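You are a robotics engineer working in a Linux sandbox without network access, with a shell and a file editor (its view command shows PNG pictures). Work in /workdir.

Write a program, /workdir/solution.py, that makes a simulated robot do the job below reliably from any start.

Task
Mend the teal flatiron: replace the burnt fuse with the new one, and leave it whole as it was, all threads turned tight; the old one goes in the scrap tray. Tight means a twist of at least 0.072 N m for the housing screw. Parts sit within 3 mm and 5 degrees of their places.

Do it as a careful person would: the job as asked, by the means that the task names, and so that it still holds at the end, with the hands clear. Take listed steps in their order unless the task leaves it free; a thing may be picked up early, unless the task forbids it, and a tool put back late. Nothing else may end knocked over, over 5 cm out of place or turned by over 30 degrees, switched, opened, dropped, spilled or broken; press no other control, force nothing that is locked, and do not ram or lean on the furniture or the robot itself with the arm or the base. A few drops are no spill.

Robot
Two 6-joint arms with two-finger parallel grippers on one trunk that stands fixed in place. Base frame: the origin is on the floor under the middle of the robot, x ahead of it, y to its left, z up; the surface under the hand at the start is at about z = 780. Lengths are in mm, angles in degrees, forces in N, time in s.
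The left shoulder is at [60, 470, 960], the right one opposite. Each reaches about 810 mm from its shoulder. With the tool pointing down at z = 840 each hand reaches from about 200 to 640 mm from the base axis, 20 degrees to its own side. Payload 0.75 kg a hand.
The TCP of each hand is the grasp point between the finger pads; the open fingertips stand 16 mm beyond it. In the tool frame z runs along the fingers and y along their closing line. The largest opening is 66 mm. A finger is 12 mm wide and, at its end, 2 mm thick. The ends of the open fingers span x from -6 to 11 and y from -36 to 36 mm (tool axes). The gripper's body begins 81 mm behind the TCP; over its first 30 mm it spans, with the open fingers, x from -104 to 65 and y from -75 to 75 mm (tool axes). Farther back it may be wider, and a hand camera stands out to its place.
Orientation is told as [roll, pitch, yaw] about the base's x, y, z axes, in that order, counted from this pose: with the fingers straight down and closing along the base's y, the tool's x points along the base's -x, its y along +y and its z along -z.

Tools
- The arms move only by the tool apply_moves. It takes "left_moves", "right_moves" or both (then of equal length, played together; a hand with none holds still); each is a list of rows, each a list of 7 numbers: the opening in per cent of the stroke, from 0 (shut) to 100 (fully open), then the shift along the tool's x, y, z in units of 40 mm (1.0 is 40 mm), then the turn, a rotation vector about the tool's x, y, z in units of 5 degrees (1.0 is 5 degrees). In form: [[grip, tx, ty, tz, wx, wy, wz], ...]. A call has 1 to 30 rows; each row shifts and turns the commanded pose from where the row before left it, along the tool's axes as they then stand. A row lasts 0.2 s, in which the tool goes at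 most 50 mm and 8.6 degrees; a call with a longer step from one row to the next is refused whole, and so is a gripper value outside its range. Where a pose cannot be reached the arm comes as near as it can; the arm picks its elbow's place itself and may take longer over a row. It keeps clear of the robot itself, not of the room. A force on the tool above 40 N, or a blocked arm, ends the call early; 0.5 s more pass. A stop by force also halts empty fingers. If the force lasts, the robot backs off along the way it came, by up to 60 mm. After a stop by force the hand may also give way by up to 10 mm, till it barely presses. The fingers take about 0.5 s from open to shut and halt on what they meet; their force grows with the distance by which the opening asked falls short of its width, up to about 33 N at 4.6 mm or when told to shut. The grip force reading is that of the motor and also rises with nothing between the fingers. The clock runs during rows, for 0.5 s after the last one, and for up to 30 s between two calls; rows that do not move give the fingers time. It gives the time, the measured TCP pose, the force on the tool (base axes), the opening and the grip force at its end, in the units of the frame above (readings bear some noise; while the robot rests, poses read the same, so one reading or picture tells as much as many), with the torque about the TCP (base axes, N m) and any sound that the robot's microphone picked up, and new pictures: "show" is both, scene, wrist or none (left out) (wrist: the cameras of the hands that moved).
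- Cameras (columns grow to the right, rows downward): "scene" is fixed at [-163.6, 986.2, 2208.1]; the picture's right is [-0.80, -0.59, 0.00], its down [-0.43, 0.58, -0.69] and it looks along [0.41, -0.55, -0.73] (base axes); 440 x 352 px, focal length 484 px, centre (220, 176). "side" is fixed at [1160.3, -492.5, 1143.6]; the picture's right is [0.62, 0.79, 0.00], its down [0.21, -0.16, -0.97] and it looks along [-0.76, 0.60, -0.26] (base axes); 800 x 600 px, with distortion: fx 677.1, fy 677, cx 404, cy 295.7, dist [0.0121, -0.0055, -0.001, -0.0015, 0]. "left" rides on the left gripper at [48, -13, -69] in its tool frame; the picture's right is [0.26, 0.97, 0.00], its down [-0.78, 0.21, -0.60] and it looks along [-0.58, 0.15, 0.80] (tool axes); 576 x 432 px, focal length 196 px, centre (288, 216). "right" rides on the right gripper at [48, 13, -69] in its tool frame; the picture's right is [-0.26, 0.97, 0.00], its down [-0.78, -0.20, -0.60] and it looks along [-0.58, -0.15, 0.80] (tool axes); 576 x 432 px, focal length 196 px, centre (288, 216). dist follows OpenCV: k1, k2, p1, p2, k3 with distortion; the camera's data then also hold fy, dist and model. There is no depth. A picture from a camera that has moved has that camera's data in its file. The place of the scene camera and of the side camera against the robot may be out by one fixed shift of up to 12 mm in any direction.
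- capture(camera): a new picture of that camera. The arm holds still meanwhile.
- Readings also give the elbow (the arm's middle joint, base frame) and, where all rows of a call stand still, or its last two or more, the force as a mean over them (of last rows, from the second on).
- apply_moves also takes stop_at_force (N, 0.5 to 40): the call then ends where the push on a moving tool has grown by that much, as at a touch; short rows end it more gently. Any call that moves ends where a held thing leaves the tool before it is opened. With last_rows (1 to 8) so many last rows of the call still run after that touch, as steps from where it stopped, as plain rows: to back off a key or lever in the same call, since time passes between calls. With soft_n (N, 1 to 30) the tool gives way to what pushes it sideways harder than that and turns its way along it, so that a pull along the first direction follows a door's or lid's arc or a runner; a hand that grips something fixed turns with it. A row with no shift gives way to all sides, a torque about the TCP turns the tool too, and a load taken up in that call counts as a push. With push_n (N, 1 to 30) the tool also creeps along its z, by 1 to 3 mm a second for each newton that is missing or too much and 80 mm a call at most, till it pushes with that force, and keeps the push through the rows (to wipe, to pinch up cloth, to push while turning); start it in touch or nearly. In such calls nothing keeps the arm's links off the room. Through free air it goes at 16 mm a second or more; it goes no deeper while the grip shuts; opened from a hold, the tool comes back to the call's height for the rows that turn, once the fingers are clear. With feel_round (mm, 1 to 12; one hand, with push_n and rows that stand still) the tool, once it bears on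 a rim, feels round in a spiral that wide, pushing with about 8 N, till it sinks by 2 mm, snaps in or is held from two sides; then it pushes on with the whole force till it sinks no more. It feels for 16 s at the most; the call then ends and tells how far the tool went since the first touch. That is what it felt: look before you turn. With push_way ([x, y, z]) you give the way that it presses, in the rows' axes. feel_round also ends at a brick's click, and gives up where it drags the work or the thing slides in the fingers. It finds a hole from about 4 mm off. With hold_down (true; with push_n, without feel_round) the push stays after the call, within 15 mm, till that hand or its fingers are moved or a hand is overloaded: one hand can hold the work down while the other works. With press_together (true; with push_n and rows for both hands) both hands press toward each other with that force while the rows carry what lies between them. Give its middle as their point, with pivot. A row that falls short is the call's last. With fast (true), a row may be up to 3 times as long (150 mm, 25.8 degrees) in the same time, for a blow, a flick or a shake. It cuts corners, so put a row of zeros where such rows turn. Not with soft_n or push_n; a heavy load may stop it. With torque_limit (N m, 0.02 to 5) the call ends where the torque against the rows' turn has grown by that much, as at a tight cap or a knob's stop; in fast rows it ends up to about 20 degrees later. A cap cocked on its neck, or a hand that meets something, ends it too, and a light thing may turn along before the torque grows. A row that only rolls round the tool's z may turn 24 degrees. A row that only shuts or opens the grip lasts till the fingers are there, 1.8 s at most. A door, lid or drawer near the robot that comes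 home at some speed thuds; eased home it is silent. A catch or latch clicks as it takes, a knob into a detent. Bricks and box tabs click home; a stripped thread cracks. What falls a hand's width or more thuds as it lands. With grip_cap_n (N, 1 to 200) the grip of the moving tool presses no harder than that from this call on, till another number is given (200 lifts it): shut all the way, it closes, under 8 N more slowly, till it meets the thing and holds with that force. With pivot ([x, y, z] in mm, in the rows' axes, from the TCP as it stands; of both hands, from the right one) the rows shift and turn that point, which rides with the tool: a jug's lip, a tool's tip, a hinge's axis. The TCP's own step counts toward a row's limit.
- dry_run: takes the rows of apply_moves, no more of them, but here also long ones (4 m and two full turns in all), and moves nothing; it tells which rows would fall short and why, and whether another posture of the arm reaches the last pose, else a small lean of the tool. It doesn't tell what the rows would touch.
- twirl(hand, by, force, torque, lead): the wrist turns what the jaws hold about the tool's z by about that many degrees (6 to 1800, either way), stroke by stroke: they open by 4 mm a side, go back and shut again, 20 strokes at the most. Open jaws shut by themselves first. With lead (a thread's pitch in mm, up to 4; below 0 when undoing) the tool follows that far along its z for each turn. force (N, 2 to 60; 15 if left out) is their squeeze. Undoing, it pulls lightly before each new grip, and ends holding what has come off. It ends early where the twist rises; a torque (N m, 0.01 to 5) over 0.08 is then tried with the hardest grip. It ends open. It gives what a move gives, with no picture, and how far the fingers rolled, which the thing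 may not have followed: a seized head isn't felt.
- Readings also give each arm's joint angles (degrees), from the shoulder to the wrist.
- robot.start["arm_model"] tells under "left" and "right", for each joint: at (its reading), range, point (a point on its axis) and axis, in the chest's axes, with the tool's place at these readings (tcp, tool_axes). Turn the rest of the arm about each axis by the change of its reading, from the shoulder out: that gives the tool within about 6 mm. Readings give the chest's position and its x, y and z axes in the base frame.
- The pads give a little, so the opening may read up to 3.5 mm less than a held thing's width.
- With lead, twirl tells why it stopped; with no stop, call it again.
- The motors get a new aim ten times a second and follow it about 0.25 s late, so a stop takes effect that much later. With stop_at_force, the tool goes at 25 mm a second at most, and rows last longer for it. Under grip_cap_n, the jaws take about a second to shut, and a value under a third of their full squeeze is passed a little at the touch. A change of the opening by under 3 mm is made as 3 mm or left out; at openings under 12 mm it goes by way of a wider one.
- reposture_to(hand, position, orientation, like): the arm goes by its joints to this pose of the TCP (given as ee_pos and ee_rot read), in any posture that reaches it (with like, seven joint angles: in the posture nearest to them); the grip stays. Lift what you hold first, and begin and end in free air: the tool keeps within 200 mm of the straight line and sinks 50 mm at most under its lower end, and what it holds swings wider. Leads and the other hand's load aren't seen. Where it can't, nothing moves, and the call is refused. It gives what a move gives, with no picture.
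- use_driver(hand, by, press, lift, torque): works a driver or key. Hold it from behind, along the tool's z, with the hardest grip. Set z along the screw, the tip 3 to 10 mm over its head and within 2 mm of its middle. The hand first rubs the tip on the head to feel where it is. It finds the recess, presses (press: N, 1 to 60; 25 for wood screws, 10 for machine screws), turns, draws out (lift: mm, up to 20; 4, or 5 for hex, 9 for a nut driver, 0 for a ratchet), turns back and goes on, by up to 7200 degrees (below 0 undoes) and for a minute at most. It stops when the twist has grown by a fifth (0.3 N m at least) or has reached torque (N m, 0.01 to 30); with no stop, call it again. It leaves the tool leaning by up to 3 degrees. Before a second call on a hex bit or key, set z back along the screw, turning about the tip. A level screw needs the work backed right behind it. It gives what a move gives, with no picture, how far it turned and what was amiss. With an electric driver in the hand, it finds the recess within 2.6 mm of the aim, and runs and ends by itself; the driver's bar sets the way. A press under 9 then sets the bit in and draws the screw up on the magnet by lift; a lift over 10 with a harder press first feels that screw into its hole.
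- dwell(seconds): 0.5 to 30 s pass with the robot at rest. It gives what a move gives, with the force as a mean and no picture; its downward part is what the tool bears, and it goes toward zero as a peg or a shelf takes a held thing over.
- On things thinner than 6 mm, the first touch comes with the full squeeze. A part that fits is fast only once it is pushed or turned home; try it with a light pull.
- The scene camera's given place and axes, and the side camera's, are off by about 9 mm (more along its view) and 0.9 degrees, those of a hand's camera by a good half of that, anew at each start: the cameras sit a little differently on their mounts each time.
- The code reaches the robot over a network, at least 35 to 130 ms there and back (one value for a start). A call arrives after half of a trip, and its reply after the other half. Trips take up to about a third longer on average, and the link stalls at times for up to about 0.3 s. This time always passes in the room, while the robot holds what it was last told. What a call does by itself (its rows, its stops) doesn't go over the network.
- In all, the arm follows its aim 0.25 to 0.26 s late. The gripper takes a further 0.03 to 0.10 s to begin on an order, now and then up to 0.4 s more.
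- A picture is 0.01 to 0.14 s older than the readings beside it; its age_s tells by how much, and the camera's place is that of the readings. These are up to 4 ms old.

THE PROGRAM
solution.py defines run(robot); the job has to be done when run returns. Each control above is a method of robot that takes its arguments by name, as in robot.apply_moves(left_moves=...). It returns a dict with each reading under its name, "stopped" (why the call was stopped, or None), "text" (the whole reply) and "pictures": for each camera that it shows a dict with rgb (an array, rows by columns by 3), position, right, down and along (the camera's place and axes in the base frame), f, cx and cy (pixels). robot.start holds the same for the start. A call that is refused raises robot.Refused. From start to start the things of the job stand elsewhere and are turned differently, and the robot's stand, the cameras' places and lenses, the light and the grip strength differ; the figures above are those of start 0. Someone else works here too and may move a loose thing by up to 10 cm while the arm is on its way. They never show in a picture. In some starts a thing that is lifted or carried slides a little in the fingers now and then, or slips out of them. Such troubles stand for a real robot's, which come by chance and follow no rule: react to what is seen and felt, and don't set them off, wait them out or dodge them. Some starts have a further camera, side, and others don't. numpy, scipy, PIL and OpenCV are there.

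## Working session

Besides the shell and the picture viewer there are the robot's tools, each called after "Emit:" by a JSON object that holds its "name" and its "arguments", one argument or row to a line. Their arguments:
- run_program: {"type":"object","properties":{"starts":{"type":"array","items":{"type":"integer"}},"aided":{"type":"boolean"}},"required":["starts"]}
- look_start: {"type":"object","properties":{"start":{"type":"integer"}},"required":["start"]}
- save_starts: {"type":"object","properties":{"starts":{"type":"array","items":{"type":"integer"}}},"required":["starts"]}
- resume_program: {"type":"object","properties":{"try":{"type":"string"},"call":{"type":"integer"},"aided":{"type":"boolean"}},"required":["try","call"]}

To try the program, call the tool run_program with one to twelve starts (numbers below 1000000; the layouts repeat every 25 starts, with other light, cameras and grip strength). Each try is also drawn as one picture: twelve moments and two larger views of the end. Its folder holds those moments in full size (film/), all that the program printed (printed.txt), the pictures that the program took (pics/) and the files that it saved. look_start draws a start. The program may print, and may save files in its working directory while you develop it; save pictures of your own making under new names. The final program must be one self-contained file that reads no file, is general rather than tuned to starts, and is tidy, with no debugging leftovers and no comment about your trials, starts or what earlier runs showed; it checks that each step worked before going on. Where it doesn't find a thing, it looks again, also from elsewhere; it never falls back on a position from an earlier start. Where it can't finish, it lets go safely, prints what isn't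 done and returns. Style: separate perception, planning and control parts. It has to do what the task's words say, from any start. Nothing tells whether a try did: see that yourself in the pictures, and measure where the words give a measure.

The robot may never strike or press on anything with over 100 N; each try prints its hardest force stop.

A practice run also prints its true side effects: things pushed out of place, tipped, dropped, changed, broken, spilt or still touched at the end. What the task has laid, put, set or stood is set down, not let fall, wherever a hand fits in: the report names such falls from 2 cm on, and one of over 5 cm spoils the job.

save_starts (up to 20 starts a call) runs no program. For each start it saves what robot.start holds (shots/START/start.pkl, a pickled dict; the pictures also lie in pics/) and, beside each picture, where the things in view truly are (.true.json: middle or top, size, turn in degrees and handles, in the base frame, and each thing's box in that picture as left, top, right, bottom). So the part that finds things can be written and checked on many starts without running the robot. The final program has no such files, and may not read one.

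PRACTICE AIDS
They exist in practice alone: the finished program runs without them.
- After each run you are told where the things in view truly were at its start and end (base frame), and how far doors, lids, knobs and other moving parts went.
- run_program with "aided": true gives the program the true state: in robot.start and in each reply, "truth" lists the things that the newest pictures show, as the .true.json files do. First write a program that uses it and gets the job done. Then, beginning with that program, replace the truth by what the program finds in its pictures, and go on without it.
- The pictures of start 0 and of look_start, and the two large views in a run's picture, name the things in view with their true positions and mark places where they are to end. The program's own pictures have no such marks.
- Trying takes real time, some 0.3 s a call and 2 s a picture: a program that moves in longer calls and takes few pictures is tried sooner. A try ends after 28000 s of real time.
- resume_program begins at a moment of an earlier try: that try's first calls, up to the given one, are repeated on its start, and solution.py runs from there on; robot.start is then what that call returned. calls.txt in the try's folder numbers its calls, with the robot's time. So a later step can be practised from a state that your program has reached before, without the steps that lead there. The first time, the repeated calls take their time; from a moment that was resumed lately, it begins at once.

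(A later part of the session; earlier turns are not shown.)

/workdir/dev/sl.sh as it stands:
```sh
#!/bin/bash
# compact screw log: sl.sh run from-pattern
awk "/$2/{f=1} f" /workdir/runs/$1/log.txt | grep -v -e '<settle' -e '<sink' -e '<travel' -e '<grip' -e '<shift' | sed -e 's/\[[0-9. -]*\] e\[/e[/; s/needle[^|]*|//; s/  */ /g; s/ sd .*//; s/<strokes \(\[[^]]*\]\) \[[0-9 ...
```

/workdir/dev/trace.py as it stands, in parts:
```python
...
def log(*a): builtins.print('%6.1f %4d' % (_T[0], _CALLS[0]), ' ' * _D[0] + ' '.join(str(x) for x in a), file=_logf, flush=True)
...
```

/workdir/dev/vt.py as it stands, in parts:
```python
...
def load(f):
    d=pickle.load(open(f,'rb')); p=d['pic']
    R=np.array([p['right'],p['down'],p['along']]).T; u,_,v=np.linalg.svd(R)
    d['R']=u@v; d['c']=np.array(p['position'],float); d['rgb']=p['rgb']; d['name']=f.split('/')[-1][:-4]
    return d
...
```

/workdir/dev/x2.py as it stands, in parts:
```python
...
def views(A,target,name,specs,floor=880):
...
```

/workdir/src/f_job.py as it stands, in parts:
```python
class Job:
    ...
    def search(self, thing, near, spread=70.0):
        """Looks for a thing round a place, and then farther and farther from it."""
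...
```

```bash
cd /workdir; echo 53; dev/sl.sh 055_start53 '== undo the rear' 130 | head -120
```

```text
53
100 == undo the rear screw wall 239
100 >stand_over rear
100 <stance stance(right rear lean 16 to 180 sw 22.5) 
103 VIEW 33 right 
103 sight iron q0.88 n148 d [-0.3 -0.2 -0.4 -0. -0. -0.1]
103 <locate iron [466.8 84.6 854.9] [466.6 92.3 788.2] y91.2 
106 VIEW 34 right 
106 sight iron q0.81 n118 d [-0.1 -0. -0.3 0.1 0.3 0.1]
106 >turn_screw stance(right rear lean 16 to 180 sw 22.5) -0.35 12 5
114 <ready e[-0.1 0.2 -0.5 -0.3 0.4 0.1] F[1.4 1.6 5.7] tz -0.002 gap 22.4 
115 S[3,-24.00,13.50] F[4.6 2.7 5.9] tz 0.003 gap 7.4 
116 S[3,-24.00,13.50] F[-0.3 1.1 1.8] tz 0.033 gap 7.4 
118 VIEW 35 right screw [456, -26, 851] y-162| screw [456, 163, 850] y90| sp [456, 68, 822] y90
118 sight iron q0.73 n71 d [ 0.6 0.2 0.1 0.2 -0.2 0.2]
118 >turn_screw stance(right rear lean 16 to 180 sw 22.5) -7.16 22.50 3
119 <ready e[-0.6 0.7 -0.6 -0.3 1.2 -0.1] F[-3.4 -1.7 3.2] tz 0.077 gap 13.2 
120 S[3,-45.00,13.50] F[-0.3 1.3 5.5] tz 0.041 gap 7.4 
121 S[3,-45.00,13.50] F[-0.4 -0.3 3.3] tz 0.053 gap 7.4 
122 S[3,-45.00,13.50] F[ 0.4 -0.7 5.3] tz 0.053 gap 7.4 
124 VIEW 36 right screw [456, -26, 851] y-173
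124 sight iron q0.72 n77 d [ 1. -0.4 -0.9 -0.1 0.2 -0.2]
124 <ready e[ 0.8 -0.8 -0.2 -0.2 0.6 0.4] F[-0.5 -0.9 3.1] tz -0.036 gap 13.3 
125 S[3,-45.00,13.50] F[-1.2 -0.1 2.1] tz 0.043 gap 7.8 
126 S[3,-45.00,13.50] F[4. 3.5 2.8] tz 0.057 gap 7.7 
127 S[3,-45.00,13.50] F[2.3 2.4 2.2] tz 0.006 gap 7.7 
128 S[3,-45.00,13.50] F[-0.6 1.1 1.6] tz 0.021 gap 7.8 
130 VIEW 37 right screw [456, -26, 852] y-72
130 sight iron q0.71 n72 d [ 0.2 -0.2 -0.6 0. 0.1 -0.2]
130 <ready e[ 0.7 0.7 -0.2 -0.1 0.6 0.7] F[0.3 0.4 3.9] tz 0.027 gap 13.7 
131 S[3,-45.00,13.50] F[0.1 0.3 2.9] tz 0.063 gap 7.7 
132 S[3,-45.00,13.50] F[0.7 0.2 4.5] tz 0.036 gap 7.7 
133 S[3,-45.00,13.50] F[-1.6 -1.8 0.9] tz 0.051 gap 7.7 
134 S[3,-45.00,13.50] F[-1.5 -0.8 3. ] tz 0.046 gap 7.7 
136 VIEW 38 right screw [456, -26, 853] y15| heel rest [472, -277, 836] y91
136 sight iron q0.72 n70 d [ 0.1 -0.1 -0.7 -0. 0.1 0.1]
136 <ready e[ 0.7 0.2 -0.2 -0. 0.5 0.6] F[0.6 0.5 4.8] tz 0.036 gap 13.7 
137 S[3,-45.00,13.50] F[3.6 3. 4.4] tz 0.063 gap 7.7 
138 S[3,-45.00,13.50] F[1.1 2.6 3.7] tz 0.027 gap 7.7 
139 S[3,-45.00,13.50] F[2. 1.8 0.8] tz 0.027 gap 7.6 
140 S[3,-45.00,13.50] F[1.9 2.6 2.2] tz 0.040 gap 7.8 
142 VIEW 39 right screw [455, -26, 854] y109| screw [455, 163, 850] y90| heel rest [472, -277, 835] y91| sp [456, 67, 822] y90
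142 sight iron q0.74 n73 d [-0.2 -0.2 -0.7 0.1 0.1 -0.1]
142 <ready e[ 0.6 0.6 -0.2 -0.1 0.5 0.7] F[1.8 1.5 5.5] tz 0.035 gap 13.7 
143 S[3,-45.00,13.50] F[4.1 3.8 3.2] tz 0.025 gap 7.7 
144 S[3,-45.00,13.50] F[4. 4.1 4. ] tz 0.058 gap 7.7 
145 S[3,-45.00,13.50] F[3.2 3. 6.8] tz 0.010 gap 7.7 
146 S[3,-45.00,13.50] F[0.6 0.3 3.2] tz 0.038 gap 7.9 
148 VIEW 40 right screw [456, -26, 855] y-148| screw [456, 163, 850] y91| needle [456, 136, 841] y90
148 sight iron q0.69 n75 d [ 0.3 0.3 -0.6 -0. 0.1 0.2]
149 <ready e[-0.4 0.9 -0.4 -0.2 0.6 0.3] F[-0.4 0.6 6.9] tz 0.027 gap 13.4 
150 S[3,-45.00,13.50] F[2.4 2.1 8. ] tz -0.001 gap 7.8 
152 VIEW 41 right new fuse [551, 76, 800] y99| screw [455, -26, 855] y-33
152 sight iron q0.72 n74 d [-0.3 -0. -0.9 -0.1 0.1 0. ]
155 <stands_out (5.5,) True turned -7.90 
156 <back_off [470.3 -23.2 895.7] F[ 0. -0.8 -2.3] tz -0.029 gap 13.4 
156 == undo the nose screw wall 717
156 >stand_over nose
156 <stance stance(left nose lean 0 to 0 sw 22.5) 
159 VIEW 42 left screw [456, -25, 855] y-30| heel rest [472, -277, 836] y91| sp [456, 68, 822] y90
159 sight iron q0.60 n236 d [ 0.1 1.6 0.6 -0.1 0.4 -0.1]
159 <locate iron [468.6 85.6 855.9] [468. 93.2 789.2] y91.2.4 
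162 VIEW 43 left 
162 sight iron q0.59 n223 d [ 0.8 -0. 0.6 0.1 0.2 0.4]
162 >turn_screw stance(left nose lean 0 to 0 sw 22.5) -0.35 12 5
168 <ready e[ 0.3 -0.4 -1.6 0.5 0.5 -0.2] F[-2.7 2. 6.2] tz -0.011 gap 21.4 
169 S[3,-24.00,13.50] F[-3.9 5.1 10.3] tz 0.011 gap 7.8 
171 VIEW 44 left screw [456, -26, 855] y-32| screw [458, 163, 850] y162| sp [457, 68, 822] y89
171 sight iron q0.61 n161 d [-0. -3. -0.2 -0.2 -0.2 -1.7]
175 <ready e[-0.6 0.5 -0.4 -0. 0.4 -0.1] F[-4.5 3.1 5.7] tz -0.001 gap 13.7 
176 S[3,-24.00,13.50] F[ 0.7 -0.7 7.6] tz 0.030 gap 7.8 
178 VIEW 45 left screw [455, -26, 855] y-33| screw [458, 163, 851] y-138| needle [458, 136, 841] y91
178 sight iron q0.66 n178 d [-0.8 2.2 0.7 0. -0.1 -0.5]
178 >turn_screw stance(left nose lean 0 to 0 sw 22.5) -7.16 22.50 3
183 <ready e[ 0.6 0.4 -1.7 0.4 0.1 0.1] F[0.6 1.8 7.6] tz 0.041 gap 13.7 
184 S[3,-45.00,13.50] F[ 1.5 -1.4 7.3] tz 0.010 gap 7.8 
186 VIEW 46 left screw [455, -25, 855] y-31| screw [456, 164, 851] y-17| sp [456, 69, 822] y90
186 sight iron q0.52 n188 d [-1. -0.1 0.1 -0.2 -0.2 0.3]
190 <ready e[-0. 0.1 -0.7 0.1 0.3 0.1] F[-2.1 0.8 4.5] tz 0.010 gap 13.8 
191 S[3,-45.00,13.50] F[ 2.9 -1.9 6.3] tz 0.040 gap 7.8 
193 VIEW 47 left screw [454, -23, 855] y-30| screw [455, 166, 851] y96| sp [455, 70, 822] y90
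193 sight iron q0.57 n188 d [-0.8 0.9 0.7 -0. -0.2 0. ]
200 <ready e[ 0.4 -0.1 -1.6 -0.2 0.1 0. ] F[0.6 0.1 5.3] tz -0.010 gap 13.8 
201 S[3,-45.00,13.50] F[-0.2 1. 4.3] tz 0.050 gap 7.8 
202 S[3,-45.00,13.50] F[ 2.1 -0.2 6.5] tz -0.010 gap 7.8 
203 !! ['heard: pop'] F [ 0.9 -0.3 4.6]
203 S[3,-45.00,13.50] F[ 0.9 -0.3 4.6] tz 0.099 gap 7.8 
205 VIEW 48 left screw [454, -22, 855] y-31| screw [455, 168, 852] y98| heel rest [472, -277, 835] y91| sp [455, 72, 822] y90
205 sight iron q0.43 n187 d [-0.1 0.8 0.3 -0.2 -0.2 -0.3]
206 <back_off [468.4 171.6 890.5] F[ 0. 0.3 -2.5] tz 0.010 gap 13.8 
206 ** Mishap the iron is not where it was
206 == undo the nose screw wall 1007
206 >stand_over nose
206 <stance stance(left nose lean 0 to 0 sw 22.5) 
208 VIEW 49 left screw [455, 167, 852] y98| heel rest [472, -277, 836] y91
208 sight iron q0.45 n207 d [ 1.5 -3.1 -1. 0. 0.1 0.1]
208 seek iron False
208 >search iron [466.8 85.5 856. ]
210 VIEW 50 left 
210 cands ['0.34 [464. 112.]', '0.29 [464. 62.]', '0.24 [494. 92.]', '0.23 [474. 82.]']
212 VIEW 51 left 
212 cands ['0.27 [466. 95.]', '0.25 [436. 95.]', '0.24 [416. 85.]', '0.23 [466. 35.]']
214 VIEW 52 left 
214 cands ['0.35 [469. 92.]', '0.26 [469. 42.]', '0.26 [479. 52.]', '0.26 [489. 82.]']
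216 VIEW 53 left 
216 seek iron True [467.6 88.3 854.7] y90.8
216 ** Mishap the iron was not where it had been
216 == undo the nose screw wall 1028
216 >stand_over nose
216 <stance stance(left nose lean 0 to 0 sw 22.5) 
218 VIEW 54 left 
218 sight iron q0.49 n217 d [-0.8 0. 0.5 -0. 0.2 -0.6]
218 seek iron False
218 >search iron [467.6 88.3 854.7]
220 VIEW 55 left 
220 cands ['0.33 [464. 92.]', '0.30 [464. 62.]', '0.24 [514. 82.]', '0.23 [494. 92.]']
222 VIEW 56 left 
222 cands ['0.36 [466. 85.]', '0.29 [466. 75.]', '0.28 [466. 95.]', '0.27 [506. 75.]']
224 VIEW 57 left 
224 seek iron True [467.5 88.2 854.8] y90.8
224 ** Mishap the iron was not where it had been
```

```bash
cd /workdir; for r in runs/054_start* runs/055_start*; do echo "--- $r"; awk '/== take the heel/{f=1} f' $r/log.txt | awk '/<grip \[0,3\]/{g=1} {if(g&&!d){print p; d=1} p=$0} g' | sed '/<pick/q' | head -6 | sed 's/  */ /g; s/stopped in row/row/' | cut -c1-120; done 2>/dev/null | grep -v '^$' | head -90
```

```text
--- runs/054_start25
 146.9 60 <settle [458.6 -98.8 887. ] e[-0.4 -0.1 -0. -0.7 0.6 -0.1] F[-3.7 -1.8 1.3] tz -0.020 gap 27.0 
 148.3 61 <grip [0,3] [458.7 -98.6 886.9] F[-1.6 -1.3 2.8] tz 0.047 gap 13.3 
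 150.4 62 !! ['heard: pop'] F [-0.3 0.3 -2.8]
 154.8 64 >set_down [ 741.1 -305.9 769.8] y0.3 t0.0
 161.1 65 <travel right [ 608.6 -308.3 913.9] e[ 0.9 1.6 -1.8 0.2 0.1 -0.1] F[1.3 0.5 1. ] tz 0.020 gap 13.3 
 161.1 66 VIEW 25 right screw [454, 114, 850] y90.0 t0| needle [454, 87, 841] y90.0 t0| heel rest [623, -307, 885] y0.0 
--- runs/054_start26
 178.6 70 <settle [ 406.5 -151.3 886.4] e[-0.1 -0.2 0.1 -0.3 0.5 0.1] F[3.5 2.8 0. ] tz 0.000 gap 26.7 
 179.9 71 <grip [0,3] [ 406.5 -151.1 886.4] F[ 3.4 2.4 -0.2] tz -0.069 gap 13.5 
 182.1 72 !! ['heard: pop'] F [ 0. -0.6 -2.6]
 186.4 74 >set_down [ 283.7 -228.1 769.3] y179.8 t0.0
 190.4 75 <travel right [ 418.4 -225.8 914.3] e[ 1.3 -0.6 -1. 0.1 -0.2 0. ] F[ 3.9 2.9 -0.5] tz -0.000 gap 13.5 
 190.4 76 VIEW 26 right needle [404, 37, 841] y90.0 t0| heel rest [403, -228, 884] y-180.0 t1| soleplate [404, -32, 822]
--- runs/054_start30
 168.3 70 <settle [354.8 -0.3 888.3] e[ 0.6 0.6 2.4 0.5 -0.5 0.1] F[-0.6 0.1 0.9] tz -0.010 gap 26.9 
 169.7 71 <grip [0,3] [354.6 -0.4 888.1] F[ 0.6 -0.4 4.5] tz -0.000 gap 13.4 
 172.0 72 !! ['heard: pop'] F [ 0.5 -1. -3.2]
 176.4 74 >set_down [ 644.9 -208.6 769. ] y-0.0 t0.0
 186.0 76 <travel right [ 510.7 -212.8 913.5] e[-0.8 -0.8 -1.6 0. -0.1 0.1] F[1.7 1. 1.7] tz 0.020 gap 13.4 
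 186.0 77 VIEW 25 right screw [354, 214, 850] y90.0 t0| needle [354, 187, 841] y90.0 t0| heel rest [530, -209, 884] y0.0
--- runs/054_start33
--- runs/054_start37
--- runs/054_start42
 262.1 101 !! ['heard: pop'] F [-0.2 0.2 -1.4]
 262.1 101 <grip [0,3] [459.1 -2.1 888.9] F[-0.2 0.2 -1.4] tz 0.004 gap 13.3 
 268.3 104 >set_down [ 483.9 -112.8 768.3] y89.9 t0.0
 273.6 105 <travel right [ 485.5 -245.2 916.2] e[-0.6 0.9 0.8 0. 0.2 0.1] F[ 3.4 2.5 -0.9] tz 0.003 gap 13.3 
 273.6 106 VIEW 40 right heel rest [481, -227, 886] y90.0 t1
 273.6 106 sight heel rest q0.74 n100 d [ 0.3 -0. -0.7 0.7 -0.8 -0.1] sd [0.2 0.4 0.5 0.6 0.4 0.3]
--- runs/055_start50
 162.2 70 <settle [ 456.6 -101.3 882.8] e[-1.6 -1.3 -1.8 -0.5 0.7 0.2] F[-4.7 -4.9 -1.2] tz 0.029 gap 27.0 
 163.5 71 <grip [0,3] [ 456.3 -100.2 882.7] F[-2.2 -2.8 2.2] tz -0.019 gap 13.3 
 165.7 72 !! ['heard: pop'] F [-0.9 -0.3 -3.9]
 170.1 74 <pick [ 455.2 -121.4 946.5] F[ 2.9 2.1 -1.2] tz -0.010 gap 13.3 
--- runs/055_start51
 162.7 68 !! ['heard: pop'] F [ 0.6 0.8 -0.6]
 162.7 68 <grip [0,3] [ 406.7 -152.9 883.3] F[ 0.6 0.8 -0.6] tz 0.009 gap 13.5 
 164.9 69 !! ['heard: snap'] F [ 1.7 1.4 -9.2]
 170.3 71 <pick [ 404.1 -177.2 932.1] F[ 0.1 0.9 -13.1] tz 0.043 gap 14.8 
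--- runs/055_start52
 189.5 71 <settle [ 356.2 -151.3 888.1] e[ 0.1 0.5 0.7 -0.7 -0.1 -0.1] F[-0.6 -0.3 1.5] tz -0.030 gap 26.7 
 190.8 72 <grip [0,3] [ 356. -151.5 887.4] F[-0.6 -1.1 2.2] tz 0.010 gap 13.5 
 193.0 73 !! ['heard: pop'] F [ 1. -0.3 -2.5]
 197.3 75 <pick [ 357.3 -174.3 952.5] F[ 2.6 1.3 -2. ] tz 0.019 gap 13.5 
--- runs/055_start53
 187.4 80 <settle [467. -40.8 886.2] e[ 0.5 0. -1. 0.2 -0.2 -0.1] F[-4.2 -3.5 0.1] tz 0.030 gap 27.0 
 188.8 81 <grip [0,3] [467. -40.8 885.9] F[-6.3 -5.8 0. ] tz -0.021 gap 13.3 
 191.0 82 !! ['heard: pop'] F [-5.8 -6.6 -1.9]
 195.4 84 <pick [467.4 -60.8 951.1] F[6.5 5.7 0.4] tz 0.020 gap 13.3 
--- runs/055_start54
 167.6 72 <settle [ 407.7 -102.6 887.8] e[ 0.3 -1. 0.9 -0.2 0.1 -0.1] F[ 2.7 2.8 -0.6] tz 0.010 gap 26.9 
 169.0 73 <grip [0,3] [ 407.7 -102. 888.1] F[ 4.8 4. -0.1] tz 0.022 gap 13.4 
 171.2 74 !! ['heard: pop'] F [ 0.2 0. -3.1]
 175.8 76 <pick [ 409.3 -122.5 951.7] F[ 0.8 0.4 -3.2] tz -0.021 gap 13.4 
--- runs/055_start55
 167.2 69 <settle [355.3 -0.2 886. ] e[ 0.9 0.2 -0.9 -0.2 0.3 0.2] F[ 3.5 5.4 -0.4] tz -0.010 gap 27.0 
 168.6 70 <grip [0,3] [355.6 -0.1 886.8] F[ 1.4 2.4 -0.3] tz 0.011 gap 13.5 
 176.9 73 !! [] row 17 (right hand): the arm was blocked; the commanded pose is now the measured one F [-2.7 -4.7 -5.5]
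 177.7 74 ** Mishap row 17 (right hand): the arm was blocked; the commanded pose is now the measured one
 178.8 75 <back_off [353.2 -22.5 922.5] F[ -3.4 -5.5 -10.4] tz 0.088 gap 13.8 
 178.8 75 >set_down [330.1 53.1 770.2] y120.1 t0.0
--- runs/055_start58
 153.4 66 !! ['heard: pop'] F [ 6. 9.2 -0.1]
 153.4 66 <grip [0,3] [504. 4.7 888.7] F[ 6. 9.2 -0.1] tz -0.014 gap 13.3 
 159.8 69 <pick [503.8 -17.1 952.9] F[-0.4 -1.6 -2.6] tz 0.004 gap 13.3 
--- runs/055_start60
 161.6 63 <settle [ 351.2 -103.1 886.3] e[ 0.2 -0.4 -0. -0.4 -0.3 0.1] F[3.2 4.2 0.6] tz -0.010 gap 26.8 
 163.0 64 <grip [0,3] [ 351. -103.2 886.4] F[3.4 5. 0. ] tz 0.030 gap 13.4 
 165.2 65 !! ['heard: pop'] F [-0.4 -0.7 -4.1]
 169.7 67 <pick [ 351.9 -124. 952.2] F[-0.1 0.2 -3.4] tz 0.010 gap 13.4 
--- runs/055_start62
 190.6 76 <settle [414. -1.6 885.9] e[ 0.5 -0.3 0.7 0.1 -0.2 -0. ] F[ 0. 0.1 -0.7] tz 0.006 gap 27.0 
 192.0 77 <grip [0,3] [413.9 -1.3 886. ] F[ 1.2 1.5 -0.1] tz -0.012 gap 13.3 
 194.2 78 !! ['heard: pop'] F [-0.3 -0.7 -2.7]
 198.6 80 <pick [415. -22.1 952. ] F[ 4. 5.3 -0.6] tz -0.001 gap 13.3 
--- runs/055_start66
 181.7 70 <settle [416.8 -60.9 886.9] e[-0. 0.2 0.3 -0.1 0.2 0.2] F[ 5.2 5.8 -1.2] tz -0.000 gap 27.0 
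 183.1 71 <grip [0,3] [416.3 -61.4 887. ] F[ 2.7 4.3 -0.5] tz 0.061 gap 13.4 
 185.2 72 !! ['heard: pop'] F [-1.1 -1.8 -3. ]
 189.4 74 <pick [414.2 -82.9 950.2] F[-0.6 -0.4 -3.3] tz 0.039 gap 13.4 
--- runs/055_start67
 148.7 65 !! ['heard: pop'] F [ 0.9 1.7 -1.3]
 148.7 65 <grip [0,3] [457.7 -3.6 889.2] F[ 0.9 1.7 -1.3] tz -0.021 gap 13.3 
 155.1 68 <pick [458.9 -22.3 957. ] F[ 4.4 5.9 -1.3] tz 0.021 gap 13.3 
--- runs/055_start72
 155.6 69 <settle [504.8 44.3 889.3] e[-0.7 -0.9 1.2 -0.2 0.2 0.3] F[-0.1 0.5 1.7] tz -0.013 gap 26.9 
 157.0 70 <grip [0,3] [505.3 45.1 889.2] F[-1.7 1.4 5.6] tz -0.079 gap 13.3 
 159.2 71 !! ['heard: pop'] F [ 0.2 0. -3.3]
 163.3 73 <pick [503.2 25.6 951.1] F[-4.2 6.1 -1.3] tz 0.002 gap 13.3 
```

```bash
cd /workdir; echo 62; dev/sl.sh 055_start62 '== undo the nose' 150 | grep -v -e ' S\[' -e sight | cut -c1-140 | awk '/VIEW/{sub(/heel rest[^|]*\|/,"")}1' | head -90
```

```text
62
186 == undo the nose screw wall 792
186 >stand_over nose
186 <stance stance(left nose lean 0 to 0 sw 22.5) 
189 VIEW 45 left sp [407, 117, 822] y90
189 <locate iron [412.3 123.9 854.9] [412. 131.6 788.2] y90.3.3 
192 VIEW 46 left 
192 >turn_screw stance(left nose lean 0 to 0 sw 22.5) -0.35 12 5
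204 <ready e[ 0.9 -1.4 -1.5 0.1 0.2 -0.1] F[-0.5 -0.6 7. ] tz 0.029 gap 22.6 
207 VIEW 47 left screw [406, 24, 855] y90| screw [408, 213, 850] y158| sp [408, 118, 822] y89
210 <ready e[ 1. -0.9 -1.5 -0.2 0.2 0. ] F[-6. 2.5 5.7] tz 0.000 gap 13.7 
213 VIEW 48 left screw [408, 213, 851] y-126| scrap tray [466, -191, 804] y-90
213 >turn_screw stance(left nose lean 0 to 0 sw 22.5) -7.16 22.50 3
219 <ready e[ 0.2 0.4 -1.3 0.1 0.2 0.1] F[-0.5 0.6 6.1] tz 0.020 gap 13.8 
220 !! ['heard: pop'] F [ 1.9 -2.8 4.3]
222 VIEW 49 left screw [407, 28, 855] y91| screw [405, 216, 851] y0| sp [406, 121, 822] y91
226 <ready e[ 0.4 -0.3 -1.7 0.2 -0.1 -0.1] F[-1.1 1. 5.3] tz 0.030 gap 13.7 
229 VIEW 50 left screw [407, 29, 855] y92| screw [404, 218, 851] y128| sp [406, 123, 822] y91| scrap tray [466, -190, 804] y-90
231 <ready e[-0.9 1. -1.5 0.4 0.7 0.3] F[-2.1 0.6 3.2] tz -0.011 gap 13.8 
234 VIEW 51 left screw [407, 25, 855] y93| screw [402, 214, 851] y-161 t1| sp [405, 118, 822] y92| scrap tray [466, -191, 804] y-90
240 <ready e[ 0.4 0.2 -1. 0.1 0.6 -0.1] F[-4.5 3.8 7.2] tz -0.020 gap 13.9 
243 VIEW 52 left screw [407, 25, 855] y92| screw [403, 214, 852] y-19| sp [405, 118, 822] y91
250 <ready e[ 0. -0.4 -1.7 -0.1 -0. -0.1] F[-5.4 3. 6.2] tz -0.020 gap 14 
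253 VIEW 53 left screw [406, 26, 855] y91| screw [406, 215, 852] y98| sp [406, 119, 822] y90
257 <ready e[ 0.7 -0.2 -1.1 0.3 0.5 0. ] F[-2.5 2.4 3.7] tz 0.020 gap 13.8 
260 VIEW 54 left screw [406, 24, 855] y92| screw [403, 213, 852] y132| sp [405, 117, 822] y91
268 <ready e[ 0.8 -0.4 2.2 -0.4 -0.7 0. ] F[-2.5 0.1 5.8] tz -0.041 gap 14 
271 VIEW 55 left new fuse [307, 56, 799] y141| screw [404, 9, 859] y93 t1| screw [399, 197, 853] y128 t1|  sp 
272 <back_off [412. 214.5 887.9] F[-0.6 -0.6 -2.7] tz 0.010 gap 14 
272 ** Mishap the iron is not where it was
272 == undo the nose screw wall 1162
272 >stand_over nose
272 <stance stance(left nose lean 0 to 0 sw 22.5) 
274 VIEW 56 left screw [405, 8, 859] y93 t2| screw [399, 197, 853] y128 t2| sp [401, 101, 824] y92 t2
274 seek iron True [408.3 108.5 858. ] y91.7
274 ** Mishap the iron has moved
274 == undo the nose screw wall 1164
274 >stand_over nose
274 <stance stance(left nose lean 0 to 0 sw 22.5) 
276 VIEW 57 left 
276 <locate iron [408.8 108.3 857.4] [407.5 115.7 790.7] y92.6.8 
279 VIEW 58 left 
279 >turn_screw stance(left nose lean 0 to 0 sw 22.5) -0.35 12 5
288 <ready e[ 0.4 -0.5 -2.6 0.2 0.8 0.1] F[-2.2 2.6 6.7] tz 0.022 gap 22.2 
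291 VIEW 59 left screw [405, 9, 859] y92 t2| screw [399, 198, 853] y-167 t2| sp [401, 102, 824] y92 t2
295 <ready e[ 0.9 0. 0.2 -0.3 -0.3 -0. ] F[-0.5 0.6 8.8] tz -0.000 gap 14 
298 VIEW 60 left screw [403, 11, 855] y93| screw [396, 200, 852] y-100| sp [400, 105, 822] y92
298 >turn_screw stance(left nose lean 0 to 0 sw 22.5) -5.26 22.50 3
301 <ready e[-0.2 0.6 -1.1 0.2 0.2 0.1] F[-1. 1.7 5. ] tz 0.030 gap 13.7 
304 VIEW 61 left screw [403, 9, 855] y93| screw [395, 198, 852] y0| sp [399, 102, 822] y93
313 <ready e[ 0.3 -0.6 -0.9 0.1 0.3 0. ] F[-2.2 2.8 4.4] tz 0.029 gap 14 
316 VIEW 62 left new fuse [296, 28, 799] y143| screw [393, -17, 855] y94| screw [383, 172, 852] y10|  sp [388,
317 <back_off [405.1 193.9 887.3] F[-0.2 1.5 -1.5] tz 0.010 gap 14 
317 ** Mishap the iron is not where it was
317 == undo the nose screw wall 1316
317 >stand_over nose
317 <stance stance(left nose lean 0 to 0 sw 22.5) 
319 VIEW 63 left 
319 seek iron False
319 >search iron [403.8 107.5 854.7]
321 VIEW 64 left 
321 cands ['0.39 [400. 93.]', '0.35 [410. 33.]', '0.30 [420. 23.]', '0.28 [390. 13.]']
323 VIEW 65 left 
323 seek iron True [393.7 83.1 855.4] y93.4
323 ** Mishap the iron was not where it had been
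323 == undo the nose screw wall 1328
323 >stand_over nose
323 <stance stance(left nose lean 0 to 0 sw 22.5) 
325 VIEW 66 left 
325 <locate iron [393. 83. 855.4] [392.4 90.9 788.8] y93.2.2 
328 VIEW 67 left 
328 >turn_screw stance(left nose lean 0 to 0 sw 22.5) -0.35 12 5
336 <ready e[ 0.4 0.7 -2.3 0.6 0.6 0.1] F[-3.6 4.7 5.9] tz -0.041 gap 22.2 
339 VIEW 68 left screw [393, -17, 855] y93| screw [385, 172, 853] y73| sp [389, 76, 822] y93
343 <ready e[ 1. -0.1 -0.9 -0.3 0. -0.2] F[ 0.8 -0.8 5.5] tz -0.020 gap 13.7 
346 VIEW 69 left screw [394, -15, 855] y95| screw [381, 174, 853] y140| sp [388, 78, 822] y94
346 >turn_screw stance(left nose lean 0 to 0 sw 22.5) -4.86 22.50 3
354 <ready e[ 0.8 -1.1 -2.2 -0.3 -0.4 -0.1] F[-0.7 -0.5 4.9] tz 0.030 gap 13.7 
357 VIEW 70 left screw [394, -13, 855] y95| screw [381, 175, 853] y-94| sp [388, 80, 822] y94
361 <ready e[ 0.1 0.3 -1.7 -0. 0.1 -0. ] F[1. 0.2 5.4] tz 0.020 gap 13.7 
366 VIEW 71 left screw [381, 176, 854] y-73| needle [383, 149, 843] y-87
371 <ready e[-0.5 -0.6 -1.3 0. 0.3 0.1] F[-1. -0.1 3.5] tz 0.020 gap 13.8 
374 VIEW 72 left screw [382, 175, 854] y56| needle [383, 148, 843] y-87
381 <ready e[ 0.8 -0.7 -1.2 0.1 0.3 0.1] F[-3.6 2.1 3.5] tz 0.010 gap 13.8 
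384 VIEW 73 left screw [393, -16, 855] y93| screw [385, 173, 854] y176| sp [390, 78, 822] y92
389 <ready e[ 0.7 -0.6 -0.7 -0.1 0.2 0. ] F[-0.6 2.1 5.2] tz -0.020 gap 13.8 
392 VIEW 74 left screw [393, -17, 855] y93| screw [386, 172, 855] y-64| sp [390, 76, 822] y92
401 <ready e[ 0.2 -0.5 -1.2 0.4 0.2 -0.1] F[-3.3 1.2 5.1] tz 0.000 gap 13.7 
404 VIEW 75 left screw [386, 172, 855] y40| needle [387, 145, 843] y-87
404 <ready e[-0.1 1.5 -1.5 0.8 0.8 0.2] F[-4.9 4.1 7.5] tz -0.012 gap 13.7 
407 VIEW 76 left screw [387, 172, 855] y114
```

```bash
cd /workdir; sed -n 68,78p runs/055_start55/calls.txt | cut -c1-260; ls runs/055_start55 runs/055_start55/film; python3 - <<'E'
import pickle,numpy as np
np.set_printoptions(precision=2,suppress=True,linewidth=200)
for n in (55,51,50):
    M=pickle.load(open('/workdir/runs/055_start%d/moves.pkl'%n,'rb'))
    for m in M:
        if 67<=m[0]<=73: print(n,m[0],m[4],'q',m[5],'c-q',m[6]-m[5],m[7])
E
```

```text
68 166.2 s apply_moves
69 167.2 s apply_moves
70 168.6 s apply_moves
71 170.8 s apply_moves
72 172.8 s apply_moves
73 176.9 s apply_moves
74 177.7 s reposture_to
75 178.8 s apply_moves
76 181.9 s apply_moves
77 182.0 s capture
78 183.4 s apply_moves
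runs/055_start55:
calls.txt
film
film.png
log.txt
moves.pkl
pics
printed.txt
solution.py
views.pkl

runs/055_start55/film:
00_0s.png
01_14s.png
02_35s.png
03_47s.png
04_68s.png
05_85s.png
06_114s.png
07_138s.png
08_156s.png
09_177s.png
10_208s.png
11_226s.png
55 67 1 q [55.91 47.87 48.09  2.69 87.6  59.03] c-q [-0.11 -2.75  0.05  0.03 -0.18 -0.28] [4.5 7.4 0.3]
55 68 1 q [55.87 47.87 47.99  2.72 87.59 58.46] c-q [-0.07 -3.1   0.15 -0.   -0.67  0.1 ] [-0.9 -1.3 -2.4]
55 69 1 q [55.83 47.6  47.99  2.72 87.09 58.55] c-q [-0.03 -3.14  0.15  0.   -0.41  0.23] [ 3.5  5.4 -0.4]
55 70 0 q [55.78 47.54 47.97  2.78 87.07 58.53] c-q [ 0.01 -3.07  0.17 -0.06 -0.39  0.25] [ 1.45  2.35 -0.33]
55 71 7 q [55.89 47.63 44.19  2.54 92.07 58.66] c-q [-0.06 -3.25 -0.87  0.18 -0.36  0.11] [-2.9 -2.6 -9.9]
55 72 6 q [55.39 47.2  47.42  2.88 91.03 58.02] c-q [-0.37 -6.2   0.16  0.   -0.01 -0.37] [10.1 16.8 -6.7]
55 73 16 q [54.86 46.59 46.67  2.71 94.38 57.45] c-q [0. 0. 0. 0. 0. 0.] [-2.7 -4.7 -5.5]
51 67 1 q [42.59 27.78 83.2   0.5  69.08 41.96] c-q [ 0.13 -2.39 -0.53  0.05  0.12  0.2 ] [ 0.5  0.  -2.5]
51 68 0 q [42.6  27.72 83.2   0.53 69.19 41.95] c-q [ 0.12 -2.33 -0.54  0.02  0.02  0.21] [ 0.61  0.85 -0.59]
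51 69 7 q [42.92 27.3  81.48  0.52 73.09 42.42] c-q [-0.2  -3.61 -1.27  0.03  0.29 -0.26] [ 1.7  1.4 -9.2]
51 70 8 q [41.71 24.98 82.52  0.21 74.89 41.11] c-q [-0.34 -3.67 -0.56  0.34 -0.05 -0.44] [ 3.7  4.5 -8.2]
51 71 11 q [40.78 23.17 80.98  0.1  78.79 40.11] c-q [-0.15 -4.13 -1.29  0.5  -0.19 -0.17] [  0.1   0.9 -13.1]
51 72 16 q [ 34.98  17.71  91.68   0.9   67.88 -53.9 ] c-q [-0.42  0.41  0.79 -0.32  0.09 -1.92] [ 4.5  9.7 11.6]
50 67 1 q [42.79 42.14 58.31  0.11 78.97 42.94] c-q [-0.02 -2.77 -0.52 -0.11 -0.13  0.06] [ 1.7  1.8 -1.3]
50 68 1 q [42.77 42.   58.26  0.15 78.96 42.92] c-q [ 0.19 -2.8  -0.47 -0.15  0.28  0.07] [2.7 3.7 0.2]
50 69 1 q [42.81 41.8  58.28  0.11 78.99 42.94] c-q [ 0.23 -2.6  -0.49 -0.11  0.41  0.06] [ 6.5  4.9 -0.4]
50 70 1 q [42.9  42.1  58.37  0.12 79.56 42.79] c-q [ 0.2  -0.44 -0.58 -0.12 -0.02  0.21] [-4.7 -4.9 -1.2]
50 71 0 q [42.98 42.09 58.4   0.18 79.39 42.82] c-q [ 0.12 -0.44 -0.61 -0.18  0.14  0.17] [-2.25 -2.77  2.18]
50 72 7 q [43.   41.2  56.02  0.21 83.19 42.83] c-q [ 0.12 -2.84 -1.21 -0.21  0.41  0.16] [-0.9 -0.3 -3.9]
50 73 6 q [41.94 38.39 57.88  0.21 83.97 41.71] c-q [-0.02 -2.63 -0.4  -0.24  0.39 -0.01] [ 5.1  6.  -0.7]
```

View /workdir/runs/055_start55/film.png

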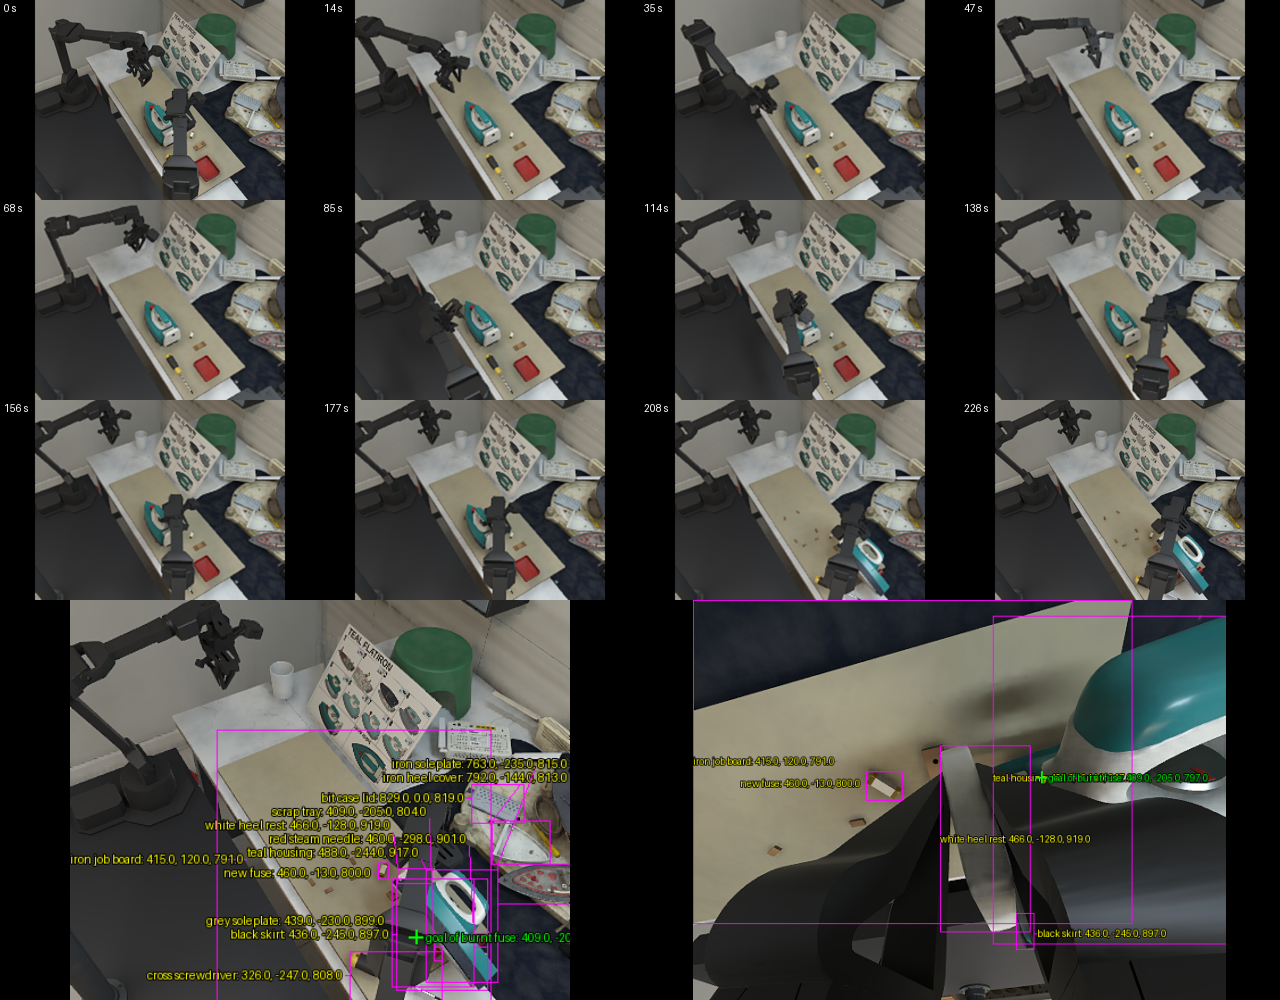

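```bash
cd /workdir; awk '/== free the needle/{f=1} f' runs/055_start62/log.txt | grep -v '<settle' | sed 's/  */ /g; s/ sd .*//' | cut -c1-330 | head -52; grep stands_out runs/055_start*/log.txt | sed 's/  */ /g'
```

```text
 860.1 451 == free the needle wall 1819
 860.1 451 >close_on iron grip(left lean 0 w 21.5 hd -0)
 862.6 452 <travel left [390.2 143.3 916.2] e[-2.6 1.1 -1.4 0.3 0.2 0.3] F[-3.4 4. -0.9] tz 0.020 gap 35.8 
 862.6 453 VIEW 81 left screw [386, 172, 855] y-170.0 t0| soleplate [389, 77, 822] y92.0 t0
 862.6 453 sight iron q0.79 n222 d [0.3 0.2 1.1 0.3 0.3 0.7]
 862.6 453 <locate iron [394.5 83.9 855.7] [393.9 92. 789. ] y92.0 t0.4 
 865.1 456 VIEW 82 left 
 865.1 456 sight iron q0.82 n222 d [-0.1 0. 1. 0.5 0.4 -0.1]
 871.5 462 <sink [-0.49,False] [392.5 142.1 872.9] e[ 0. -0.1 -0.5 0.2 0.5 0. ] F[-1.5 0.4 0.4] tz -0.010 gap 35.8 
 872.9 463 <grip [0,3] [392.5 142.1 872.7] F[-2. 1.7 0.6] tz -0.020 gap 20.2 
 876.7 466 <sink [-0.82,False] [394. 141. 874.8] e[ 1.5 -1.1 -0.8 -0.4 -0.3 -0. ] F[-3.1 2.3 0. ] tz 0.010 gap 20.2 
 877.9 467 <grip [36] [393.5 141.3 874.6] F[-2.9 3.2 -0.1] tz -0.010 gap 36.1 
 879.5 468 <back_off [391.5 142.6 916.4] F[ 0.3 0.5 -2.9] tz 0.020 gap 36.1 
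 879.5 468 == take the housing off wall 1843
 879.5 468 <parking move(grip(left lean 0 w 29.5 hd -0) -> [516.7 462.1 758.4] y-179.9 t0.0) 
 885.5 469 <travel left [ 515.2 462.6 1070. ] e[-1.6 0.5 -3.1 -0. 0.4 -0.1] F[-0.2 0.3 -2.4] tz 0.010 gap 66.0 
 885.5 470 VIEW 83 left needle [387, 145, 843] y85.0 t0
 885.5 470 <parking move(grip(left lean 0 w 29.5 hd -0) -> [416.9 401.9 758.4] y0.1 t0.0) (cpu 2.8)
 885.5 470 >pick housing grip(left lean 0 w 29.5 hd -0)
 885.5 470 >close_on iron grip(left lean 0 w 29.5 hd -0)
 893.6 471 <travel left [396.5 72.1 954.1] e[ 1.3 1.3 -2.7 0.1 0.2 0.3] F[-4.3 5. -1.2] tz -0.040 gap 46.0 
 893.6 472 VIEW 84 left soleplate [390, 77, 822] y92.0 t0
 893.6 472 sight iron q0.89 n195 d [ 0.5 -0.9 0.4 -0.2 0.2 -0.2]
 893.6 472 <locate iron [394.8 83. 855. ] [394.4 90.6 788.2] y91.7 t0.2 
 896.1 475 VIEW 85 left 
 896.1 475 sight iron q0.85 n179 d [-0.1 -0.2 0.3 0. 0. 0.2]
 900.4 479 <sink [0.63,False] [395.6 69.1 911.7] e[ 0.5 -1.1 0.6 0.1 0.1 -0.1] F[-3.1 3.8 -1.1] tz -0.000 gap 46.0 
 903.9 482 <grip [0,3] [395.2 70. 910.6] F[-2.2 3.3 1.5] tz 0.021 gap 29.5 
 907.5 483 <pick [392.5 72.6 947.5] F[ 0.3 -1.4 -10. ] tz -0.056 gap 29.5 
 907.5 483 >set_down [416.9 401.9 758.4] y0.1 t0.0
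 909.7 484 !! [] stopped in row 7 (left hand): the arm was blocked; the commanded pose is now the measured one F [-4.3 5.8 -4. ]
 910.5 485 ** Mishap stopped in row 7 (left hand): the arm was blocked; the commanded pose is now the measured one
 911.7 486 <back_off [417.8 127. 941.7] F[-1.3 2.2 -7.8] tz -0.021 gap 29.6 
 911.7 486 >set_down [537.4 182.2 758.4] y90.1 t0.0
 914.8 487 <travel left [536.4 161.9 927. ] e[-1.1 0.1 -2.4 -0.1 0.4 0.1] F[-7.9 5.1 -0.5] tz 0.070 gap 29.6 
 914.8 488 VIEW 86 left housing [530, 187, 894] y90.0 t9| screw [530, 84, 856] y92.0 t0| screw [532, 270, 882] y-171.0 t9| needle [540, 234, 896] y42.0 t40| soleplate [525, 178, 823] y93.0 t0
 914.8 488 sight housing q0.76 n148 d [ 0.5 5.7 2.8 8.7 -1.2 0.1]
 918.6 491 <sink [32.96,True] [540. 164.7 914.9] e[ 2.2 1.5 33. -0.2 -1. 0.2] F[-9.8 9. 9.4] tz -0.041 gap 29.5 
 920.2 492 <back_off [533.9 161.6 942.7] F[-10. 5.7 -11.9] tz 0.011 gap 29.4 
 920.2 492 ** Mishap the spot for the housing is taken
 921.5 493 <back_off [531.5 163.5 947.7] F[ -9.3 4.8 -10.9] tz -0.005 gap 29.4 
 921.5 493 >set_down [537.4 182.2 758.4] y90.1 t0.0
 923.7 494 <travel left [537.4 164.4 930.5] e[-0.4 1.2 0.6 -0.1 0.2 -0.3] F[ 6. -3. 2.7] tz 0.162 gap 29.4 
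 923.7 495 VIEW 87 left housing [531, 189, 898] y89.0 t11| new fuse [297, 28, 799] y143.0 t0| screw [528, 88, 856] y89.0 t0| screw [532, 273, 890] y-171.0 t11| needle [541, 236, 902] y42.0 t43| soleplate [526, 182, 823] y91.0 t0
 923.7 495 sight housing q0.72 n149 d [-0.7 8. 3.9 10.6 0.8 0. ]
 926.8 497 <sink [32.70,True] [540.2 166.9 915. ] e[ 2.4 2.9 32.7 -0.4 -1.4 0.4] F[ 2.6 2. 11.1] tz 0.035 gap 29.4 
 928.4 498 <back_off [534.6 166.1 938.8] F[ 0.4 0. -10. ] tz -0.053 gap 29.4 
 928.4 498 ** Mishap the spot for the housing is taken
 929.6 499 <back_off [532.7 169.1 948.1] F[ -2.2 0.6 -12. ] tz -0.020 gap 29.4 
 929.6 499 >set_down [537.4 192.2 758.4] y90.1 t0.0
 931.4 500 <travel left [536.2 174.4 930.8] e[-1.5 0.3 0.5 0. -0.2 -0.4] F[ 4.6 -1.3 2. ] tz 0.107 gap 29.4 
 931.4 501 VIEW 88 left housing [530, 198, 899] y89.0 t11| screw [527, 98, 856] y86.0 t0| screw [532, 282, 891] y-172.0 t11| needle [541, 245, 904] y41.0 t43| soleplate [528, 191, 823] y90.0 t0
runs/055_start52/log.txt: 582.2 270 <stands_out (5.5,) True turned -7.73 
runs/055_start53/log.txt: 399.3 155 <stands_out (5.5,) True turned -7.90 
runs/055_start62/log.txt: 438.2 185 <stands_out (5.5,) True turned -7.90 
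runs/055_start62/log.txt: 858.7 450 <stands_out (5.5,) True turned -7.58 
runs/055_start66/log.txt: 556.2 259 <stands_out (5.5,) True turned -7.57 
runs/055_start67/log.txt: 380.7 166 <stands_out (5.5,) False turned -7.90 
runs/055_start67/log.txt: 544.0 225 <stands_out (5.5,) True turned -7.78 
```

```bash
cd /workdir; cat > dev/turns.py <<'E'
"""true screw angle over a run: turns.py run"""
import sys,pickle,glob,re,numpy as np
for run in sys.argv[1:]:
    d='/workdir/runs/'+run; D=pickle.load(open(d+'/views.pkl','rb'))[1]; L=open(d+'/log.txt').read().splitlines()
    fing={}; acc={'rear':0,'nose':0}; end=None
    for l in L:
        m=re.search(r'>stand_over (\w+)',l)
        if m: end=m.group(1)
        m=re.search(r'<strokes \[(\d+),([-\d.]+),',l)
        if m: acc[end]-=int(m.group(1))*float(m.group(2))
        m=re.search(r'VIEW (\d+)',l)
        if m: fing[int(m.group(1))]=dict(acc)
    for end,sgn in(('rear',-1),('nose',1)):
        tot=0; last=0; lf=0; out=[]
        for k,v in enumerate(D):
            sp=[t for t in v['truth'] if t['name']=='black skirt' or t['name']=='grey soleplate']
            if sp: ref=sp[0]
            for t in v['truth']:
                if t['name']=='housing screw' and (t['centre'][1]-ref['centre'][1])*sgn>0 and k in fing:
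                    a=t['yaw']-ref['yaw']; e=(fing[k][end]-lf)*.8; step=e+(a-last-e+180)%360-180
                    if abs(step)>3 or e: out.append('%d:%.0f/%.0f z%d'%(k,tot+step,fing[k][end],t['centre'][2]))
                    tot+=step; last=a; lf=fing[k][end]
        print(run,end,' '.join(out))
E
python3 dev/turns.py 055_start62 055_start53 055_start67 055_start66 055_start52 055_start58 054_start42 054_start25 2>&1 | cut -c1-900
```

```text
055_start62 rear 35:57/72 z850 36:113/144 z851 37:225/279 z851 38:347/414 z851 39:778/954 z852 40:884/1089 z852 41:1301/1629 z853 42:1712/2169 z854 43:2092/2709 z855 44:2161/2844 z855 89:2152/2844 z856
055_start62 nose 47:69/72 z850 48:144/144 z851 49:269/279 z851 50:397/414 z851 51:467/549 z851 52:610/684 z852 53:728/819 z852 54:761/954 z852 55:756/1089 z853 59:821/1161 z853 60:888/1233 z852 61:987/1368 z852 62:997/1503 z852 68:1060/1575 z853 69:1126/1647 z853 70:1252/1782 z853 71:1633/2187 z854 72:1762/2322 z854 73:1883/2457 z854 74:2004/2592 z855 75:2108/2727 z855 76:2182/2862 z855 77:2286/2997 z855 78:2355/3132 z855 79:2486/3267 z855 80:2611/3402 z855 81:2618/3402 z855 90:2614/3402 z899
055_start53 rear 35:108/144 z851 36:457/549 z851 37:918/1089 z852 38:1365/1629 z853 39:1819/2169 z854 40:2282/2709 z855 41:2397/2844 z855
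055_start53 nose 44:72/72 z850 45:132/144 z851 46:253/279 z851 47:366/414 z851 48:729/819 z852 60:797/891 z852
055_start67 rear 29:119/144 z851 30:547/684 z852 31:649/819 z852 32:1106/1359 z853 33:1508/1899 z854 34:1948/2439 z855 35:2044/2574 z855 36:2113/2709 z855 37:2218/2844 z855 40:2326/2988 z855 41:2655/3258 z855 42:3008/3798 z855 43:3468/4338 z855 44:3999/4878 z855 45:4417/5283 z855 66:4413/5283 z857
055_start67 nose 48:63/72 z850 49:127/144 z851 51:325/414 z851 53:588/684 z852 54:718/819 z852 55:866/954 z852 58:907/1026 z852 59:973/1098 z852 61:1010/1233 z853 63:1074/1305 z853 64:1144/1377 z853 66:1364/1512 z859 69:1416/1584 z858
055_start66 rear 30:121/144 z851 31:323/396 z851 32:583/732 z852 33:831/1068 z852 34:1072/1404 z853 35:1213/1572 z853 36:1284/1656 z853 37:1351/1740 z853 38:1562/1992 z854 39:1634/2076 z854 42:1676/2148 z854 43:1727/2220 z854 44:1785/2304 z854 45:2010/2640 z855 46:2073/2724 z855
055_start66 nose 49:75/72 z850 52:130/144 z851 55:193/216 z851 56:265/288 z851 57:393/423 z851 60:462/495 z851 61:528/567 z851 62:652/702 z852 63:775/837 z852 64:904/972 z852 65:1024/1107 z853 66:1151/1242 z853 67:1276/1377 z853 68:1400/1512 z853 69:1520/1647 z854 70:1646/1782 z854 71:1751/1917 z854 72:1876/2052 z854 73:1978/2187 z855 74:2077/2322 z855 75:2442/2727 z855
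055_start52 rear 33:123/144 z851 34:394/480 z851 35:487/564 z851 36:556/648 z852 37:621/732 z852 40:672/804 z852 41:727/876 z852 42:966/1212 z852 43:1226/1548 z853 44:1489/1884 z854 45:1564/1968 z854 48:1676/2112 z854 49:1873/2448 z854 50:2146/2784 z855
055_start52 nose 53:81/72 z850 54:144/144 z851 55:693/684 z852 56:820/819 z852 57:870/954 z852 58:881/954 z852 60:948/1026 z852 61:1015/1098 z853 62:1145/1233 z853 63:1257/1368 z853 64:1387/1503 z853 65:1789/1908 z854 66:1912/2043 z855 67:2031/2178 z855 68:2306/2718 z855 69:2317/2853 z855 70:2291/2988 z855 71:2162/2988 z861 74:2232/3060 z860 77:2295/3132 z860
055_start58 rear 29:27/72 z850 30:62/144 z850 31:122/259 z851 32:211/374 z851 33:571/835 z852 34:645/950 z852 35:955/1411 z852 36:1267/1872 z853 37:1583/2333 z854 38:1657/2563 z854 39:1721/2678 z854 40:1727/2678 z854
055_start58 nose 
054_start42 rear 44:81/144 z850 45:110/192 z851 46:217/414 z851 47:246/540 z851 48:347/666 z851 49:400/792 z851 51:535/936 z851 52:951/1410 z852 53:1083/1536 z853 54:1237/1662 z853 55:1446/1914 z853 56:1742/2292 z854 57:1954/2544 z855 58:2160/2922 z855 59:2337/3174 z855 61:2339/3270 z855 62:2791/3618 z855 63:2798/3744 z855 64:2928/4122 z855 65:3308/4374 z855 66:3587/4752 z855 67:3592/4878 z855 68:3742/5256 z855 69:3816/5508 z857 70:3870/5634 z857 72:3754/5682 z857 73:3754/5730 z857 74:3754/5778 z857 75:3754/5826 z857 76:3754/5874 z857 77:3754/5922 z857 78:3754/5970 z857 79:3754/6018 z857 82:3749/6066 z857 83:3748/6114 z857 84:3749/6162 z857 85:3860/6210 z858 86:3860/6258 z858 87:3860/6306 z858 88:3860/6354 z858 89:3860/6402 z858
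054_start42 nose 
054_start25 rear 29:71/96 z850 30:151/375 z851 31:207/510 z851 32:218/645 z851 33:415/915 z851 34:802/1320 z852 35:1202/1725 z853 36:1615/2130 z854 37:2012/2535 z855 38:2394/2940 z855 39:2846/3345 z855 40:3145/3750 z855
054_start25 nose 
```

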